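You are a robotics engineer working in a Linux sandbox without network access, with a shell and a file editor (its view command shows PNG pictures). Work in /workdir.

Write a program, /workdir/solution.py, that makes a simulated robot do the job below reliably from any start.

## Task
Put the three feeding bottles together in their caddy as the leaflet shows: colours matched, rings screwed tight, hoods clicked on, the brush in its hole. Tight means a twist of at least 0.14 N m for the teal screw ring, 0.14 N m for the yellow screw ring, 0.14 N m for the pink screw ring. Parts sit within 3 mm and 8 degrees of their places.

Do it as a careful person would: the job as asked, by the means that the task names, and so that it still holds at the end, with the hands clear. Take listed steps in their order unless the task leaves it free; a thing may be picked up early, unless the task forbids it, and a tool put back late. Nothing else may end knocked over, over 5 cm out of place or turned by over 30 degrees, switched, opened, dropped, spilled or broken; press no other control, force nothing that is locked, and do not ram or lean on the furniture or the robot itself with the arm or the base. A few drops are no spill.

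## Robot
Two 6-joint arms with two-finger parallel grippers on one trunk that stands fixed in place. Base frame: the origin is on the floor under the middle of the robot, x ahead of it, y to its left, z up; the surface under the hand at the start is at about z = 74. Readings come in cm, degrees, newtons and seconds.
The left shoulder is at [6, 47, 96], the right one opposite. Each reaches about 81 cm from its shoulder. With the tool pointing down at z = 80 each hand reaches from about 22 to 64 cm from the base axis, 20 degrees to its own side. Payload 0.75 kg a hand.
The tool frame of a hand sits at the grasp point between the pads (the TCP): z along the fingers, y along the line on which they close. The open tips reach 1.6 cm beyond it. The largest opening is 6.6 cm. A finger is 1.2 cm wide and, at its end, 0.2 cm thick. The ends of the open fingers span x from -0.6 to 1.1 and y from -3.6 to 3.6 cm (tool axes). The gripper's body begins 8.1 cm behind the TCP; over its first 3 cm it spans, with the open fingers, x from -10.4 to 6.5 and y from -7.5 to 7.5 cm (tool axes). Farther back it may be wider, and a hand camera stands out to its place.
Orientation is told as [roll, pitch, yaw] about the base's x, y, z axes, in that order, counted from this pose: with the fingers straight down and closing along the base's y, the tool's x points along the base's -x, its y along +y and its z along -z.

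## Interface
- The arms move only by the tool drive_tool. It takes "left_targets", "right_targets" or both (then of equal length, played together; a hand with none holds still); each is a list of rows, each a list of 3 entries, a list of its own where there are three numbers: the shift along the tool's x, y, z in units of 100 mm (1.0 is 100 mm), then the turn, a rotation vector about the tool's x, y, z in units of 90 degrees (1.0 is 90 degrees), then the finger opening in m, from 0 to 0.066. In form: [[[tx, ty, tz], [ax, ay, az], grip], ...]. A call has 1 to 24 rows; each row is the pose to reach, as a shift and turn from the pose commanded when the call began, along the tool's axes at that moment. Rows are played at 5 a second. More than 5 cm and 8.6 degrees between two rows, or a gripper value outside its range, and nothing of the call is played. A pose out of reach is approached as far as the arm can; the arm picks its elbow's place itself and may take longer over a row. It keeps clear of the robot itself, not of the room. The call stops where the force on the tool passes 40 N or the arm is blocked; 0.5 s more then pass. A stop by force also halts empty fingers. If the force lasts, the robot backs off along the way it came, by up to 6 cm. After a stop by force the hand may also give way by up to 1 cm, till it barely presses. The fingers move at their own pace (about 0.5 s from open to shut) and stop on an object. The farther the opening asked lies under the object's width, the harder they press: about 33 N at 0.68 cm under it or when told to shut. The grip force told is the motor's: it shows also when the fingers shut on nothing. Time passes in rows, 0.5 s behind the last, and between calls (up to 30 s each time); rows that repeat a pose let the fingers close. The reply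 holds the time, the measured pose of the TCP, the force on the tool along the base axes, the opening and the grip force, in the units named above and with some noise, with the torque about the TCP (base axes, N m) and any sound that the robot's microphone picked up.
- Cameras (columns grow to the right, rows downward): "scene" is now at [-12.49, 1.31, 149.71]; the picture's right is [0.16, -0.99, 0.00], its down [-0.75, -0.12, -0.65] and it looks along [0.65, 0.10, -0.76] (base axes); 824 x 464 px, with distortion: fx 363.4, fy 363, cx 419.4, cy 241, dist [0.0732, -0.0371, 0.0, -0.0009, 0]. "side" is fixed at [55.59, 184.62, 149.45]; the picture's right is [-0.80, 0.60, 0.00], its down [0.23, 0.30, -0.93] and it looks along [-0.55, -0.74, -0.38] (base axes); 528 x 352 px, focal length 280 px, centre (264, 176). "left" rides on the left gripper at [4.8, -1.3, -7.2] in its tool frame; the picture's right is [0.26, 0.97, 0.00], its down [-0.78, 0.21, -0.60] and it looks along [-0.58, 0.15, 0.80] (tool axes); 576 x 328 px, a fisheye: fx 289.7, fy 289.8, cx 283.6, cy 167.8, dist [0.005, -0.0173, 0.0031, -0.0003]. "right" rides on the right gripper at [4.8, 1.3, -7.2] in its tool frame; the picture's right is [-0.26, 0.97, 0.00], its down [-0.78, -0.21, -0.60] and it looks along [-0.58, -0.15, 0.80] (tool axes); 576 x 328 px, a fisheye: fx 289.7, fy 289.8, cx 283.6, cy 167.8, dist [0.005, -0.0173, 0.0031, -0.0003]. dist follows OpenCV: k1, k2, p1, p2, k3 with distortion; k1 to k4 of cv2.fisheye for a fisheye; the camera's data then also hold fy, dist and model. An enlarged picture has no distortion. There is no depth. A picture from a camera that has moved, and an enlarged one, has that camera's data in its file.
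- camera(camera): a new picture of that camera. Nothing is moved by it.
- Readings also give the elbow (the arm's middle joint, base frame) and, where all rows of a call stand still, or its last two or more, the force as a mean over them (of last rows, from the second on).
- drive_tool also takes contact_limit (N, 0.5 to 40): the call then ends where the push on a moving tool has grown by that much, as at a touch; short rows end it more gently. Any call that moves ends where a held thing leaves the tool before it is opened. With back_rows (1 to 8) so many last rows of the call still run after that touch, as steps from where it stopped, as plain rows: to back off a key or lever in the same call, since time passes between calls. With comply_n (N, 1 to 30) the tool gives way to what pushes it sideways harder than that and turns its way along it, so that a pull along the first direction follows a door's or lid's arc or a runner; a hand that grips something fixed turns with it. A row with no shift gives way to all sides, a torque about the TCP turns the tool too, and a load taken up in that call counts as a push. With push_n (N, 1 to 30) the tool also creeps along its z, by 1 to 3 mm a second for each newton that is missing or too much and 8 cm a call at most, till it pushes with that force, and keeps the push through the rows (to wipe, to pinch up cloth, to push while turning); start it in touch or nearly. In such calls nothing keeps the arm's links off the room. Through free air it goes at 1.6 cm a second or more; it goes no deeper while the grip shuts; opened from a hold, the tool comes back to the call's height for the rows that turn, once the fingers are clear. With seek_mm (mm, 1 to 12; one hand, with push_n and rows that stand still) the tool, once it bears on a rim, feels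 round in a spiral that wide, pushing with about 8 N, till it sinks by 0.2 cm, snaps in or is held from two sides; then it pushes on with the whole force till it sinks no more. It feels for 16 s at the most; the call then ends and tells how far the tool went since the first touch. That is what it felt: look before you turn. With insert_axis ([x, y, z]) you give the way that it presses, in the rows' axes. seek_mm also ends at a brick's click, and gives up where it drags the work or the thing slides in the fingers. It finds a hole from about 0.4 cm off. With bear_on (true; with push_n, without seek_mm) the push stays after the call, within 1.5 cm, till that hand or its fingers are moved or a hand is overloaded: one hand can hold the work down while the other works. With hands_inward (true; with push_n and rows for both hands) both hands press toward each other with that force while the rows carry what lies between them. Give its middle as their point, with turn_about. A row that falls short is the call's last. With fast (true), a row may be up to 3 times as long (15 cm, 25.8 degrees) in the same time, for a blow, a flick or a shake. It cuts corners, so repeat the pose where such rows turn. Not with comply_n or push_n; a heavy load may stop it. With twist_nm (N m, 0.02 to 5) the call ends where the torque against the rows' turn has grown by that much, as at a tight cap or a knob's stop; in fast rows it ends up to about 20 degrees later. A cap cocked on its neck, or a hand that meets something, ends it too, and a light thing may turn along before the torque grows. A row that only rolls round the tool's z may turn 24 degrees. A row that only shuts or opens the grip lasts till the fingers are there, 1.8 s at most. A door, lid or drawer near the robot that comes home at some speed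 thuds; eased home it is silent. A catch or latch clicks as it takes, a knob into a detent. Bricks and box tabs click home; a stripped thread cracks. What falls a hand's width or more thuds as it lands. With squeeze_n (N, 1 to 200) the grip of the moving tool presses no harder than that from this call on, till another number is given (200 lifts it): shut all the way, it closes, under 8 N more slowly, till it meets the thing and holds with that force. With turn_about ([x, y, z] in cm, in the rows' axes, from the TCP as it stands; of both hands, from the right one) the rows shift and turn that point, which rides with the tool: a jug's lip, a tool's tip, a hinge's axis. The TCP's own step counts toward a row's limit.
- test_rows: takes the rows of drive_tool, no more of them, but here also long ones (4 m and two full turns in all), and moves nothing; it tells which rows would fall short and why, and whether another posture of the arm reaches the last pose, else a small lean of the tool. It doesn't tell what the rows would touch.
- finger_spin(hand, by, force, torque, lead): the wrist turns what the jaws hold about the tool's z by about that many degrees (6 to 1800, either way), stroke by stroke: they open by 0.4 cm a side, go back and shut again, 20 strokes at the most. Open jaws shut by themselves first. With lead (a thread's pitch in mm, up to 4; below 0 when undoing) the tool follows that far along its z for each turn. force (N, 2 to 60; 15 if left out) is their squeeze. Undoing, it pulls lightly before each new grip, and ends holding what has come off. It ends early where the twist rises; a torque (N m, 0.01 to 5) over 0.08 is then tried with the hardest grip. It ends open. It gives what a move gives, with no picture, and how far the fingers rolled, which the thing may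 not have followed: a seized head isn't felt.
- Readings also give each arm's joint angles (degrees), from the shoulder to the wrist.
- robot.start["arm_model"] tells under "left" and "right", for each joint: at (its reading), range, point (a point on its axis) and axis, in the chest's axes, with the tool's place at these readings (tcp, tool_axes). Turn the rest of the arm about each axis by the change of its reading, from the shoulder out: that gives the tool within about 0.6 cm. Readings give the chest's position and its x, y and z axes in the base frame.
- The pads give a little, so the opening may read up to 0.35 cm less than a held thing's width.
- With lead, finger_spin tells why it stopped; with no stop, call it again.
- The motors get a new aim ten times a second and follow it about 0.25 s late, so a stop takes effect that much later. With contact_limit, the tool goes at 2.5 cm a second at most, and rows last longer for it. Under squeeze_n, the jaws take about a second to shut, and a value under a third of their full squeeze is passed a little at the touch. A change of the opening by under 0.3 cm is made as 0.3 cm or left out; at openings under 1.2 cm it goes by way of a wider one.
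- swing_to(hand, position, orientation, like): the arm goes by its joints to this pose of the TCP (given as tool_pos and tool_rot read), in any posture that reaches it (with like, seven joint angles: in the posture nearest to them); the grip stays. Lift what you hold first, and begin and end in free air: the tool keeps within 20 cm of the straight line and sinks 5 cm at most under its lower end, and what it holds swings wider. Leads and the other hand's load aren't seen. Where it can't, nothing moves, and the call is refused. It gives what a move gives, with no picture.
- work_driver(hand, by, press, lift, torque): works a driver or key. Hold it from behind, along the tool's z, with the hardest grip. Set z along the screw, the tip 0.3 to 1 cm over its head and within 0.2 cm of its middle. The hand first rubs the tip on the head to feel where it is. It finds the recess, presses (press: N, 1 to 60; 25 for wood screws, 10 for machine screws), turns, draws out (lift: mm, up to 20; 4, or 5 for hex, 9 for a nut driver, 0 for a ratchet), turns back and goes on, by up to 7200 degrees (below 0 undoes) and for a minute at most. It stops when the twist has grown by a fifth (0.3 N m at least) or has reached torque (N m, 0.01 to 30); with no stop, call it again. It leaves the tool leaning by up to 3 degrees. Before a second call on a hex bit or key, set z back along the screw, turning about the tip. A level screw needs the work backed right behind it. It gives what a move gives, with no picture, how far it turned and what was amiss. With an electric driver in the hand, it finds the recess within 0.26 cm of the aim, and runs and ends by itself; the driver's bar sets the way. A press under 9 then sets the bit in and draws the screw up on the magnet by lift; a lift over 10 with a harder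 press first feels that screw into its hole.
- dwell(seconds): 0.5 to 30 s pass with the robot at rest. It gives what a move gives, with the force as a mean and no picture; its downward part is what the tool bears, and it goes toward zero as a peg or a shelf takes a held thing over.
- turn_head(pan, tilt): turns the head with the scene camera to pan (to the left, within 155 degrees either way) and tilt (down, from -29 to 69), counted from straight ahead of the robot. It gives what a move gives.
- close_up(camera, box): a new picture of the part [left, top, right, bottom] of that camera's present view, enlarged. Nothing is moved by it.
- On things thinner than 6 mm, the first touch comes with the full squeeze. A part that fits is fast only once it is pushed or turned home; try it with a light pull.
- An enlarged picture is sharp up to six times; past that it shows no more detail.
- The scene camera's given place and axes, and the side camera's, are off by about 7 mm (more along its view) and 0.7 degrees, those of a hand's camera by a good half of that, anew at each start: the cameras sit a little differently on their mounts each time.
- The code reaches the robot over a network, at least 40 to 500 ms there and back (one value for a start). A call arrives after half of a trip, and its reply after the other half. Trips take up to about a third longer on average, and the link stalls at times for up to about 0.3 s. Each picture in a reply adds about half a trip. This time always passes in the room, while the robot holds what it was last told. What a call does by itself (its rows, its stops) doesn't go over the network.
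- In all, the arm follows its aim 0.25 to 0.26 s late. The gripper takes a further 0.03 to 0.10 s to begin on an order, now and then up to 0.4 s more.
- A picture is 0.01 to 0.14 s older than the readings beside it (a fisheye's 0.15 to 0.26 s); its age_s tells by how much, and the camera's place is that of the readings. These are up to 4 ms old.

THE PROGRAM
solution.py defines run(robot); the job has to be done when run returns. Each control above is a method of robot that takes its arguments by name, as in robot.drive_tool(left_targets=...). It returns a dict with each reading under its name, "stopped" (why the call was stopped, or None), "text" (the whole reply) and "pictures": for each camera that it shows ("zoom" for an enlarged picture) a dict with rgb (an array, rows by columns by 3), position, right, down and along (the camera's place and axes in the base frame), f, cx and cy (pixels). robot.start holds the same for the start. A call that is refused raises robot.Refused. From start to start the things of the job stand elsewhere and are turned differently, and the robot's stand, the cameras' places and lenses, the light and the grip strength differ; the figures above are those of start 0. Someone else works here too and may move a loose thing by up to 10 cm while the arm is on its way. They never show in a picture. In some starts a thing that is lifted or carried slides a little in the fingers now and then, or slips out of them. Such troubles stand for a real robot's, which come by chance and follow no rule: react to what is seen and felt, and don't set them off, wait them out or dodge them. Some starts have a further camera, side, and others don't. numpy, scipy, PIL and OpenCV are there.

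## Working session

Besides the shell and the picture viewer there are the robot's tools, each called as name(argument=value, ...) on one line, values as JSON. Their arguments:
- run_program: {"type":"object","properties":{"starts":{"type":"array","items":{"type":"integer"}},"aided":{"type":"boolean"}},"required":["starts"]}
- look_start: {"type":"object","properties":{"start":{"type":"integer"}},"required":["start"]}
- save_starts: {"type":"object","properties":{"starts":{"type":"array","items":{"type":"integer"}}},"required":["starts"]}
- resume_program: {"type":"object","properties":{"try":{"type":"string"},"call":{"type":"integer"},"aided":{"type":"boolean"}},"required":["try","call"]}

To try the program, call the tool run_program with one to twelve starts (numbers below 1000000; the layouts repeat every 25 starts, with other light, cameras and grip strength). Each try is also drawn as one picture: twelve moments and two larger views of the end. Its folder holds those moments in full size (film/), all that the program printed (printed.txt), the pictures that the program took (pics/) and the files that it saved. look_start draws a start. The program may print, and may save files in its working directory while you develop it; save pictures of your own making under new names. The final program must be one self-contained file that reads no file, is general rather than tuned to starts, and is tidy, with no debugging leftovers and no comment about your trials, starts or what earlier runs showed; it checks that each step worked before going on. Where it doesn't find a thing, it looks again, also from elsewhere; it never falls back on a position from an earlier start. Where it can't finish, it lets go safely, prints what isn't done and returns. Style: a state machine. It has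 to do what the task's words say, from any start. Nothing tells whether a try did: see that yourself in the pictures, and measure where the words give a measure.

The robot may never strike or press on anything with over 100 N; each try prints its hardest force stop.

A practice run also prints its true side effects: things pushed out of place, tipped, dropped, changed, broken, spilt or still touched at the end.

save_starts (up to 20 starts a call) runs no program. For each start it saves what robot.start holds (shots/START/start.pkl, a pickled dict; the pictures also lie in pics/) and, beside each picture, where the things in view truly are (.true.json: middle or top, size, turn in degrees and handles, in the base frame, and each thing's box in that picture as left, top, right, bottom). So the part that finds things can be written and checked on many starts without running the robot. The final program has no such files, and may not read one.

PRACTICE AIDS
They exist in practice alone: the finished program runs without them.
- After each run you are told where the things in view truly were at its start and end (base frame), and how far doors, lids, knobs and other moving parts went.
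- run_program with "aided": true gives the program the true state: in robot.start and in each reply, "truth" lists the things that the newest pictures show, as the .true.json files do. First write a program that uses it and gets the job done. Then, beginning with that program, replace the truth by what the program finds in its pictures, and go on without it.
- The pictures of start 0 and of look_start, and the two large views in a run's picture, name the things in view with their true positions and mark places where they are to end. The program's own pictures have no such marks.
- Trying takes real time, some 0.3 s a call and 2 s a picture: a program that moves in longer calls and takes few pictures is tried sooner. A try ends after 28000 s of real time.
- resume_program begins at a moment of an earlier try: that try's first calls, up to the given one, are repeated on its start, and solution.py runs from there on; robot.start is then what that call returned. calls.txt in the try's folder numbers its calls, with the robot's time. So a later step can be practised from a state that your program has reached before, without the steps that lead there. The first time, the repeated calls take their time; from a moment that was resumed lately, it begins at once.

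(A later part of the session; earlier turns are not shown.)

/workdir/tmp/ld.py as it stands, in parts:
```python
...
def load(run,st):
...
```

View /workdir/runs/038_start217/film.png

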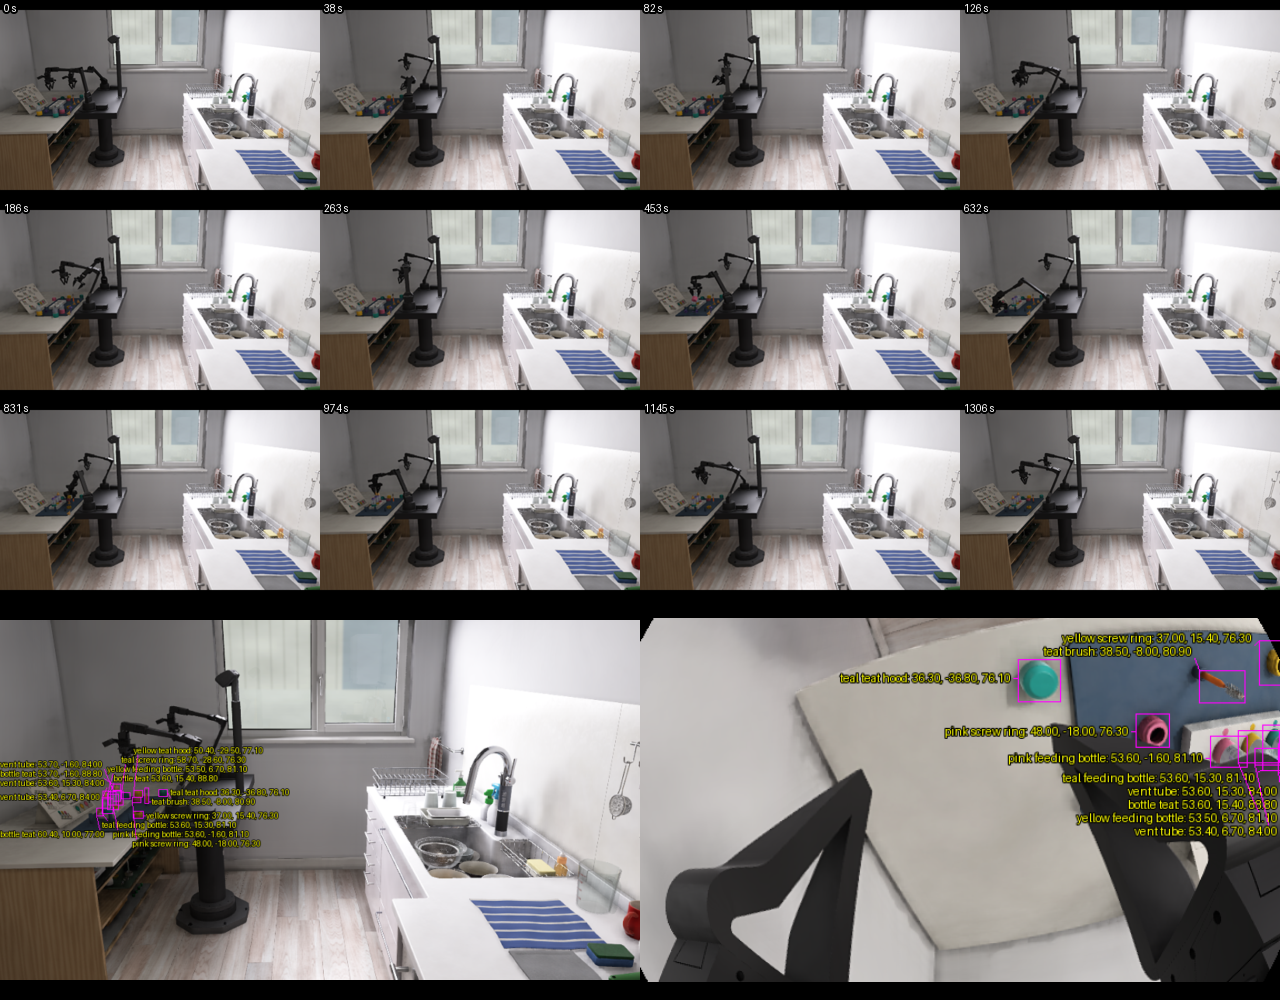

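View /workdir/runs/038_start226/film.png

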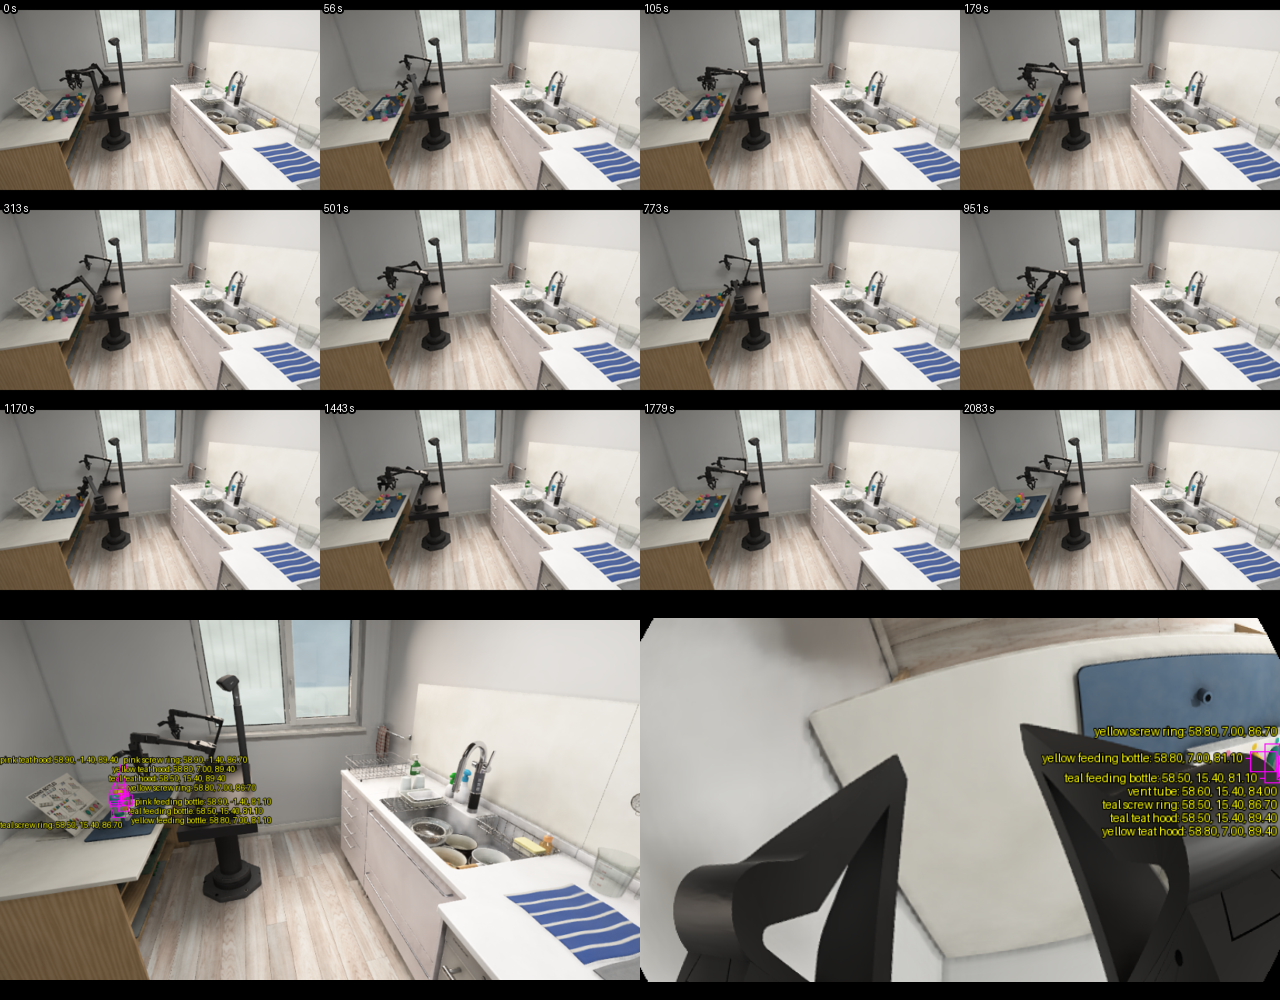

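```bash
cd /workdir; cat src/f_plan.py; ls runs/038_start217 runs/038_start217/film; ls runs/038_start217/pics | tail -60 | tr '\n' ' '
```

```text
# ---------------------------------------------------------------- planning

def hand_balls(arm, opening):
    """Balls (x, y, z, radius) in tool axes that fill the hand; those of its body include a margin."""
    balls = []
    for z in (1.47, 1.0, 0.35, -0.6, -1.9, -3.6):
        back, inner, front, outer = finger_section(z)
        radius = (outer - inner) / 2
        balls += [[x, side * (opening / 2 + inner + radius), z, radius]
                  for x in np.linspace(back + radius, front - radius, 3) for side in (1, -1)]
    balls += [[x, side * (opening / 2 + 1.6), -6.3, 1.8] for x in (-1.6, 0.6) for side in (1, -1)]
    balls += [[x, y, -9.2, 2.0] for x in (-2.3, 1.3) for y in np.linspace(-6.3, 6.3, 7)]
    balls += [[5.1, -1.3 * arm.side, -7.5, 2.3], [3.8, -1.3 * arm.side, -10, 2.3]]
    balls += [[x, 0, -11.4, 3.4] for x in (-9.7, -7, -4)] + [[0, 0, z, 4.2] for z in (-13, -16.5, -20)]
    return np.array(balls)


class Hold:
    """A way to hold a part. The fingers close across its axis; slant is their angle from that axis.

    Their tips reach past the axis by depth. Where they come from the part's top they stay above its
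    height low, from its bottom under high; with low equal to high they aim at that height."""

    def __init__(self, slant, roll, low, high, depth, width, play, cost, seats):
        axes = pointing(0, slant, roll)
        reach = depth * math.cos(math.radians(slant)) + 0.65 * math.sin(math.radians(slant)) * np.sign(90.1 - slant)
        self.height = (low if slant <= 90 else high) + reach * (low != high)
        self.tool = pose(axes, self.height * UP - axes @ [0.2, 0, 1.6 - depth])
        self.slant, self.roll, self.width, self.cost, self.seats = slant, roll, width, cost, seats
        self.opening = min(width + play, FULL_OPENING)


def holds_on(low, high, depth, width, slants, best, cost=0.0, seats=(0, 180), play=1.8):
    return [Hold(slant, roll, low, high, depth, width, play, cost + abs(slant - best) / 25 + roll / 180,
                 roll in seats and slant < 80) for slant in slants for roll in (0, 180)]


def tight_holds(pinches, skews, share=1.0):
    """Shallow holds; at a price they come askew, so that the shutting fingers turn the part, or are less deep."""
    return [Hold(slant, roll + skew, height, height, share * depth, width, 1.0 + abs(skew) / 60,
                 cost + abs(slant - 90) / 25 + roll / 180 + abs(skew) / 3 + 30 * (1 - share), False)
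            for heights, width, slants, depth, cost in pinches for height in heights for slant in range(*slants, 5)
            for roll in (0, 180) for skew in skews]


STEEP = (0, 15, 25, 35, 45, 55, 65)
HOLDS = {
    "bottle": (holds_on(4.9, 8.0, 1.5, 5.4, (25, 35, 45, 55, 65, 75, 90, 105, 120, 135), 40, seats=[0])
               + holds_on(2.5, 5.0, 1.2, 5.4, (45, 60, 75, 90, 105, 120, 130, 140), 90, 0.5, ())),
    "vent": (holds_on(6.56, 7.5, 0.7, VENT_CAP, STEEP, 25, play=1.1)
             + holds_on(6.35, 6.35, 0.7, 4.0, (30, 45, 60, 75, 90, 105, 120, 135), 75, 1.0, (), 1.4)
             + holds_on(3.6, 3.6, 0.5, 0.8, (70, 80, 90, 100, 110, 120, 135), 90, 1.5, (), 1.3)),
    "teat": (holds_on(0.7, 1.4, 0.9, TEAT_WIDTH, STEEP, 25)
             + holds_on(0.15, 0.15, 0.7, 4.04, (60, 75, 90, 105, 120, 135), 100, 2.0, (), 1.4)),
    "ring": holds_on(0.35, 2.0, 0.9, 5.16, STEEP + (115, 135, 150), 25),
    "hood": holds_on(0.6, 3.0, 1.0, 5.1, STEEP + (115, 135, 150), 25),
    "brush": (holds_on(4.0, 6.0, 1.2, 1.2, (35, 45, 55, 65, 75), 40)
              + holds_on(5.6, 5.6, 0.45, 1.2, (50, 55, 60, 65, 70, 75, 90), 60, 2.0)),
}
# Where a part can be pinched to get it out of a tight corner: heights, width, range of slants, depth, cost.
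PINCHES = {
    "bottle": [((2.0, 4.0, 7.0), 5.4, (30, 150), 0.8, 3)],
    "vent": [([7.3], VENT_CAP, (20, 70), 0.5, 3), ([6.35], 4.0, (20, 150), 0.5, 3),
             ((1.3, 2.5, 3.5, 4.2), 0.8, (55, 145), 0.4, 3)],
    "teat": [([1.2], TEAT_WIDTH, (0, 70), 0.5, 3), ([0.15], 4.04, (40, 170), 0.5, 3), ([3.2], 1.05, (0, 120), 0.5, 25)],
    "ring": [([1.5], 5.16, (0, 180), 0.6, 3)],
    "hood": [((1.6, 2.2), 5.1, (0, 180), 0.6, 3)],
    "brush": [((3.0, 5.0), 1.2, (40, 140), 0.5, 3)],
}
# Sets of further holds; each comes into question where all before it cost more than its bound.
TIGHT_HOLDS = {kind: [(5, tight_holds(pinches, [0])), (7, tight_holds(pinches, (-15, 15))),
                      (14, tight_holds(pinches, range(-30, 31, 15), 0.55))] for kind, pinches in PINCHES.items()}
TURNING_HOLDS = holds_on(0.35, 2.0, 1.1, 5.16, range(0, 75, 10), 0, play=1.0)
PUSHING_HOLDS = holds_on(4.25, 5.0, 0, 0, STEEP, 0, play=0)
STROKE_STEP, STROKE_ROWS = 7.5, 16
STANDOFF, LIFT = 7.0, 3.0
# The tilts at which a part may be set down on its way; the second, for a part that is not upright now.
RELAY_RESTS = {"bottle": (0, 90), "vent": (75,), "teat": (0, 113), "ring": (0, 90), "hood": (0, 90), "brush": (88,)}
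RELAY_COST = 6.0
WHOLE_BOTTLE = Shape([(0, 0), (2.7, 0), (2.7, 14), (1.7, 15.4), (0, 15.4)])


class Planner:
    """Chooses holds, places to set a part down on its way, and paths."""

    def __init__(self, scene, arms):
        self.scene, self.arms = scene, arms

    def grasp_cost(self, arm, hold, tools, part, place, rise, leeway=0.0):
        """How awkward it is to take or leave a part at a place from these tool poses; infinite if it cannot be."""
        cost = np.full(len(tools), np.inf)
        able = np.flatnonzero((tools[:, 2, 2] < leeway - 0.2) & (arm.ease(tools) > -3 * leeway))
        if len(able):
            tools, balls = tools[able], hand_balls(arm, hold.opening)
            ease = arm.ease(np.stack([tools, backed(tools, STANDOFF), shifted(tools, rise * UP)])).min(0)
            points = apply(np.stack([backed(tools, d) for d in (0, 1.5, 3.5, 6)]), balls[:, :3])
            room = (self.scene.clearance(points, [part, "table", "mat"]) - balls[:, 3]).min((0, 2))
            own = (BODIES[part.kind].distance(apply(inverse(place), points)) - balls[:, 3]).min((0, 2))
            ground = (self.scene.height(points[0]) - balls[:, 3]).min(1)
            awkward = (6 * np.maximum(1 - room, 0) ** 2 + 8 * np.maximum(0.25 - ground, 0)
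                       + 20 * np.maximum(0.08 - own, 0) + np.maximum(1 - ease, 0)
                       + abs(arm.joints_for(tools)[0][:, 3]) / 80 + 2 * abs(tools[:, 2, 1]))
            possible = (ease > -3 * leeway) & (np.min([room, ground, own], 0) > -0.25 - leeway)
            cost[able] = np.where(possible, awkward, np.inf)
        return cost

    def grasps(self, part, place, holds, rise=LIFT, step=10):
        """For each arm and hold, the least cost of a grasp at a place."""
        around = place @ pose(about(2, np.arange(0, 360, step)))
        return np.array([[self.grasp_cost(arm, hold, around @ hold.tool, part, place, rise).min() + hold.cost / 2
                          for hold in holds] for arm in self.arms])

    def grasp(self, arm, hold, part, place, rise=LIFT, near=None, within=np.inf):
        """The best tool pose for a hold at a place; with near, one that is turned little from that pose."""
        tools = place @ pose(about(2, np.arange(0, 360, 2.5))) @ hold.tool
        cost = self.grasp_cost(arm, hold, tools, part, place, rise, 0.15)
        if near is not None:
            unwinding = abs(arm.joints_for(tools)[0] - arm.joints_for(near)[0]).max(1) > 150
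            apart = norm(turn_of(tools[:, :3, :3] @ near[:3, :3].T)) + 180 * unwinding
            cost += np.where(apart < within, apart / 12, np.inf)
        if not np.isfinite(cost.min()):
            raise Setback(f"there is no room for the {arm.name} hand at the {part}")
        return tools[cost.argmin()]

    def widest(self, arm, tool, part, least):
        """The widest opening with which the fingers have as much room round a part as with the least."""
        tools, openings = np.stack([backed(tool, d) for d in (0, 1.5, 3.5)]), np.linspace(FULL_OPENING, least, 5)
        rooms = []
        for opening in openings:
            balls = hand_balls(arm, opening)
            ground = self.scene.height(apply(tool, balls[:, :3])) - balls[:, 3]
            rooms.append([min(self.room(balls, tools, [part, "table", "mat"]).min(), 0.8), min(ground.min(), 0.3)])
        return openings[np.argmax(np.all(np.array(rooms) > np.array(rooms[-1]) - 0.05, 1))]

    def best_hold(self, part, holds):
        """The arm and the hold that serve best at a part where it is."""
        costs = self.grasps(part, part.pose, holds)
        i, j = np.unravel_index(costs.argmin(), costs.shape)
        return self.arms[i], holds[j]

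    def resting_place(self, arm, hold, part, origin):
        """A free place on which a held part can be put down as it is held, or else the one it came from."""
        places = self.free_places(part, 8)
        costs = [self.grasps(part, place, [hold])[self.arms.index(arm), 0] for place in places]
        return places[np.argmin(costs)] if np.isfinite(min(costs, default=np.inf)) else origin

    def stroke(self, ring):
        """The best arm and hold for turning a ring, and the tool poses of its longest clockwise stroke."""
        around = ring.pose @ pose(about(2, -np.arange(0, 360, STROKE_STEP)))
        best, most = None, 0
        for arm, hold in itertools.product(self.arms, TURNING_HOLDS):
            tools = around @ hold.tool
            fine = (self.grasp_cost(arm, hold, tools, ring, ring.pose, -1.5) < 3) & (arm.ease(tools) > 0.5)
            fine &= abs(arm.joints_for(tools)[0][:, 4]) > 25
            runs = np.cumprod([np.roll(fine, -k) for k in range(STROKE_ROWS + 1)], 0).sum(0)
            firsts = np.flatnonzero(runs == runs.max())
            merit = STROKE_STEP * (runs.max() - 1) - hold.slant - hold.roll / 9
            if runs.max() > 4 and (best is None or merit > most):
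                best, most = (arm, hold, np.roll(tools, -firsts[len(firsts) // 2], 0)[:runs.max()]), merit
        if best is None:
            raise Setback(f"there is no room to turn the {ring}")
        return best

    def openings(self, part):
        """The holds that come into question for a part as it lies, and their costs for each arm."""
        holds = HOLDS[part.kind]
        costs = self.grasps(part, part.pose, holds, step=5)
        for bound, others in TIGHT_HOLDS[part.kind]:
            if costs.min() > bound:
                tight = self.grasps(part, part.pose, others, step=5)
                best = np.argsort(tight.min(0))[:10]
                holds, costs = holds + [others[k] for k in best], np.c_[costs, tight[:, best]]
        return holds, costs

    def free_places(self, part, count):
        """Poses in which a part can be set down with room round it, on so many spots, the roomiest first."""
        scene = self.scene
        spots = np.array([scene.spot(x, y) for x in np.arange(-19, 2, 1.0) for y in np.arange(-32, 29, 1.0)])
        room = scene.clearance(spots + UP, [part, "table", "mat"], 8.0)
        merit = room - 0.04 * norm((spots - [40, 0, 0])[:, :2]) - 0.5 * (scene.local(spots)[:, 0] < -17.5)
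        places, upright, apart = [], part.pose[2, 2] > 0.7 and part.kind != "bottle", np.full(len(spots), 9.0)
        for _ in range(count):
            best = np.argmax(merit + np.where(apart < 4, -np.inf, apart))
            apart = np.minimum(apart, norm(spots - spots[best]))
            for tilt in RELAY_RESTS[part.kind][:1 if upright else 2]:
                for azimuth in range(0, 360, 30) if tilt else [0]:
                    place = resting(part.kind, spots[best], tilt, azimuth)
                    skin = apply(place, SKINS[part.kind])
                    if (scene.clearance(skin, [part, "table", "mat"]).min() > 1.0
                            and scene.local(skin)[:, 0].min() > MAT_LOW[0]):
                        places.append(place)
        return places

    def walled_in(self, part, seats):
        """Whether the bottles, once they stand at their seats, would be in the way of taking a part."""
        posts, now = self.scene.posts, self.openings(part)[1].min()
        self.scene.posts = posts + [(WHOLE_BOTTLE, seat) for seat in seats]
        later = self.openings(part)[1].min()
        self.scene.posts = posts
        return later > now + 2

    def first_move(self, part, seat, rise, shunned, aside=False):
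        """The first move of the cheapest way to a seat: (arm, hold, place to put the part), or None.

        shunned lists the arms and holds that have failed. With aside, that move only sets the part down in the open."""
        holds, start = self.openings(part)
        start += [[shunned.count((arm, hold)) * 3 for hold in holds] for arm in self.arms]
        places = [seat]
        costs = [self.grasps(part, seat, holds, rise) + [0 if hold.seats else np.inf for hold in holds]]
        for count in range(0, 26, 5):
            places[1:] = self.free_places(part, count)
            costs += [self.grasps(part, place, holds) for place in places[len(costs):]]
            steps = np.array([(cost + costs).min((1, 2)) for cost in costs]) + RELAY_COST
            onward = np.r_[0, np.full(len(places) - 1, np.inf)]
            for _ in range(3):
                onward = np.minimum(onward, (steps + onward).min(1))
            total = start + costs + onward[:, None, None]
            total[0] += np.inf if aside else 0
            if total.min() < RELAY_COST + 2 + count or np.isinf(start.min() + costs[0].min()):
                break
        k, i, j = np.unravel_index(total.argmin(), total.shape)
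        return (self.arms[i], holds[j], places[k]) if np.isfinite(total.min()) else None

    # -- paths and places to look from

    def room(self, balls, tools, without=()):
        """How near balls that ride with the tool come to anything, for each tool pose."""
        return (self.scene.clearance(apply(tools, balls[:, :3]), without) - balls[:, 3]).min(-1)

    def route(self, arm, goal, balls, without=()):
        """Joint angles to pass on the way to a goal. The arm rears up at the shoulder as far as it needs to."""
        start, end = arm.q, arm.joints_for(goal)[0]
        ends = self.room(balls, arm.tool_at(np.array([start, end])), without)
        rear = np.array([0, -1.0, 0, 0, 0, 0])
        best, most = None, -np.inf
        for first, last in sorted(itertools.product((0, 5, 11, 18, 27, 38, 50), repeat=2), key=sum):
            corners = [start] + [start + first * rear] * (first > 0) + [end + last * rear] * (last > 0) + [end]
            tools = arm.tool_at(np.vstack([np.linspace(a, b, int(abs(b - a).max() / 2.5) + 2)
                                           for a, b in zip(corners, corners[1:])]))
            away = norm(tools[:, None, :3, 3] - tools[[0, -1], :3, 3])
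            wanted = np.minimum((np.minimum(ends, 1.0) - 0.3 + 0.15 * away).min(1), 1.5)
            spare = (self.room(balls, tools, without) - wanted).min()
            if spare > most:
                best, most = corners[1:], spare
            if spare > 0:
                break
        return best

    def viewpoints(self, arm, target, distances, balls, rolls=(0,), without=()):
        """Tool poses with room round them that look at a target, and the camera's places there."""
        tools = np.vstack([looking_at(arm, target, distance, np.arange(-180, 180, 10), tilt, roll)
                           for distance in distances for tilt in range(0, 70, 10) for roll in rolls])
        tools = tools[(arm.ease(tools) > 0.3) & (abs(arm.joints_for(tools)[0][:, 3]) < 70)]
        tools = tools[self.room(balls, tools, without) > 1.5]
        return tools, (tools @ arm.camera_mount())[:, :3, 3]

    def lookouts(self, arm, tool, balls, target, without=()):
        """Tool poses much like one, with room round them, that have a target somewhere in their picture."""
        sights = unit([[x, y, 1] for x in (-0.45, 0, 0.45) for y in (-0.7, -0.35, 0, 0.35, 0.7)])
        targets = apply(arm.mount, np.vstack([distance * sights for distance in (19, 26)]))
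        tools = np.vstack([pose(axes, target - targets @ axes.T)
                           for axes in tool[:3, :3] @ about(1, np.array([-30, -15, 0, 15, 30]))])
        tools = tools[(arm.ease(tools) > 0.3) & (tools[:, 2, 2] < -0.2)]
        return tools[self.room(balls, tools, without) > 1.2] if len(tools) else tools

    def overview(self, arm, target, distance, swing, slope=0.6):
        """A tool pose that looks down on a target from the arm's side of it, swung round it by an angle."""
        for farther in (0, -6, 6, 14, 24):
            tools, eyes = self.viewpoints(arm, target, [distance + farther], hand_balls(arm, arm.gap))
            if len(tools):
                outward = about(2, swing) @ unit((target - arm.shoulder) * [1, 1, 0])
                return tools[np.argmin(angle(target - eyes, slope * outward - UP))]
        raise Setback(f"the {arm.name} hand finds no place to look from")
runs/038_start217:
calls.txt
film
film.png
pics
printed.txt
solution.py

runs/038_start217/film:
00_0s.png
01_38s.png
02_82s.png
03_126s.png
04_186s.png
05_263s.png
06_453s.png
07_632s.png
08_831s.png
09_974s.png
10_1145s.png
11_1306s.png
640_zoom.json 640_zoom.png 643_zoom.json 643_zoom.png 648_zoom.json 648_zoom.png 651_zoom.json 651_zoom.png 654_zoom.json 654_zoom.png 657_zoom.json 657_zoom.png 661_zoom.json 661_zoom.png 664_zoom.json 664_zoom.png 667_zoom.json 667_zoom.png 670_zoom.json 670_zoom.png 674_zoom.json 674_zoom.png 677_zoom.json 677_zoom.png 680_zoom.json 680_zoom.png 684_zoom.json 684_zoom.png 688_zoom.json 688_zoom.png 691_zoom.json 691_zoom.png 694_zoom.json 694_zoom.png 697_zoom.json 697_zoom.png 700_zoom.json 700_zoom.png 703_zoom.json 703_zoom.png 706_zoom.json 706_zoom.png 709_zoom.json 709_zoom.png 713_zoom.json 713_zoom.png 716_zoom.json 716_zoom.png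 720_zoom.json 720_zoom.png 723_zoom.json 723_zoom.png 727_zoom.json 727_zoom.png 730_zoom.json 730_zoom.png 733_zoom.json 733_zoom.png 736_zoom.json 736_zoom.png 
```

```bash
cd /workdir/runs/038_start217; grep -n "left the tool\|stopped" calls.txt | cut -c1-200 | head; sed -n 1,3p calls.txt | cut -c1-250; ls pics/*.png | sed 's/pics.//; s/_zoom.png//' | sort -n | tr '\n' ' '; cat /workdir/tmp/sh.py; cat pics/640_zoom.json
```

```text
1 1.6 s swing_to
2 3.8 s swing_to
3 8.1 s drive_tool
000_left.png 000_right.png 000_scene.png 000_side.png 006 010 014 018 022 026 031 035 039 044 049 053 057 061 068 071 075 078 082 086 089 094 099 103 106 110 113 118 121 125 128 131 135 138 141 145 150 153 156 160 163 166 170 173 178 181 184 193 197 201 210 215 219 222 229 233 236 246 252 255 258 265 271 274 284 287 291 297 300 303 311 316 319 322 328 333 336 339 346 351 354 360 363 366 370 378 383 386 395 398 402 405 409 412 425 428 434 437 440 448 451 454 464 467 474 477 480 484 487 494 497 500 506 513 521 529 532 535 540 545 548 551 561 566 569 578 582 586 589 606 609 612 616 621 624 627 631 634 637 640 643 648 651 654 657 661 664 667 670 674 677 680 684 688 691 694 697 700 703 706 709 713 716 720 723 727 730 733 736 from lg import *
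# usage: sh.py run start cols size n... (suffix o: overlay of next snapshot)
L=Log(sys.argv[1],sys.argv[2]);ims=[]
for a in sys.argv[5:]:
    n=int(a.rstrip('om'));S=[x for x in L.d['snaps'] if x[0]>=n][0];j=L.job(S[0],S[2]);v=L.view(n,j)
    if a[-1]=='o':
        if j.held is not None: j.part.pose=v.tool@j.held
        im=overlay(v,j.scene,.15)
    elif a[-1]=='m': im=painted(v)[::-1,::-1]
    else: im=v.rgb[::-1,::-1]
    im=np.ascontiguousarray(im);cv2.putText(im,a,(5,30),0,1,(0,0,255),2);ims.append(im)
grid(ims,int(sys.argv[3]),size=int(sys.argv[4]))
{"position": [22.16, -1.84, 114.73], "right": [0.2041, 0.9786, 0.0251], "down": [0.7062, -0.165, 0.6886], "along": [0.678, -0.1228, -0.7247], "f": 474.7, "cx": 285.5, "cy": 425.6, "age_s": 0.223}
```

```bash
cd /workdir/tmp; export OMP_NUM_THREADS=1; cat > sh2.py <<'E'
import sys,cv2,numpy as np,json
# raw pictures of a run without a log: sh2.py dir cols size n...
d=sys.argv[1];cols=int(sys.argv[2]);S=int(sys.argv[3]);ims=[]
for n in sys.argv[4:]:
    im=cv2.imread(f'/workdir/runs/{d}/pics/{int(n):03d}_zoom.png')[::-1,::-1];k=S/max(im.shape[:2]);im=cv2.resize(im,None,fx=k,fy=k,interpolation=cv2.INTER_AREA)
    o=np.zeros((S,S,3),np.uint8);o[:im.shape[0],:im.shape[1]]=im
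    p=json.load(open(f'/workdir/runs/{d}/pics/{int(n):03d}_zoom.json'))['position']
    cv2.putText(o,f'{n} {np.round(p).astype(int)}',(5,20),0,.6,(0,0,255),2);ims.append(o)
ims+=[ims[0]*0]*(-len(ims)%cols)
cv2.imwrite('a.png',np.vstack([np.hstack(ims[i:i+cols]) for i in range(0,len(ims),cols)]))
E
python3 sh2.py 038_start217 6 260 497 500 506 513 521 529 532 535 540 545 548 551 561 566 569 578 582 586 589 606 609 612 616 621; sed -n 490,570p ../runs/038_start217/calls.txt | tr '\n' ';'
```

```text
490 935.5 s drive_tool;491 941.0 s drive_tool;492 942.9 s drive_tool;493 944.0 s dwell;494 944.2 s close_up;495 948.9 s drive_tool;496 950.1 s dwell;497 950.2 s close_up;498 951.9 s drive_tool;499 953.0 s dwell;500 953.2 s close_up;501 954.3 s drive_tool;502 955.4 s drive_tool;503 957.0 s drive_tool;504 957.9 s drive_tool;505 958.7 s drive_tool;506 960.5 s drive_tool;507 961.8 s swing_to;508 963.3 s drive_tool;509 964.5 s dwell;510 964.6 s close_up;511 970.9 s drive_tool;512 973.5 s drive_tool;513 974.7 s dwell;514 974.8 s close_up;515 976.9 s drive_tool;516 978.0 s dwell;517 978.2 s close_up;518 980.6 s drive_tool;519 982.6 s drive_tool;520 984.7 s drive_tool;521 986.4 s drive_tool;522 987.2 s drive_tool;523 989.3 s drive_tool;524 991.4 s drive_tool;525 992.6 s dwell;526 992.7 s close_up;527 1010.6 s drive_tool;528 1011.7 s drive_tool;529 1012.9 s dwell;530 1013.0 s close_up;531 1018.7 s drive_tool;532 1019.7 s drive_tool;533 1020.9 s dwell;534 1021.0 s close_up;535 1022.7 s drive_tool;536 1023.9 s dwell;537 1024.0 s close_up;538 1025.1 s drive_tool;539 1026.0 s drive_tool;540 1027.8 s drive_tool;541 1028.9 s drive_tool;542 1029.9 s drive_tool;543 1032.5 s drive_tool;544 1033.7 s swing_to;545 1035.2 s drive_tool;546 1036.5 s swing_to;547 1038.2 s dwell;548 1040.9 s drive_tool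;549 1043.0 s drive_tool;550 1048.5 s drive_tool;551 1050.4 s drive_tool;552 1051.5 s dwell;553 1051.7 s close_up;554 1056.2 s drive_tool;555 1057.3 s dwell;556 1057.5 s close_up;557 1063.9 s drive_tool;558 1065.1 s dwell;559 1065.3 s close_up;560 1069.5 s drive_tool;561 1074.6 s drive_tool;562 1075.8 s dwell;563 1076.0 s close_up;564 1086.2 s drive_tool;565 1090.7 s drive_tool;566 1091.8 s dwell;567 1092.0 s close_up;568 1096.6 s drive_tool;569 1097.8 s dwell;570 1097.9 s close_up;
```

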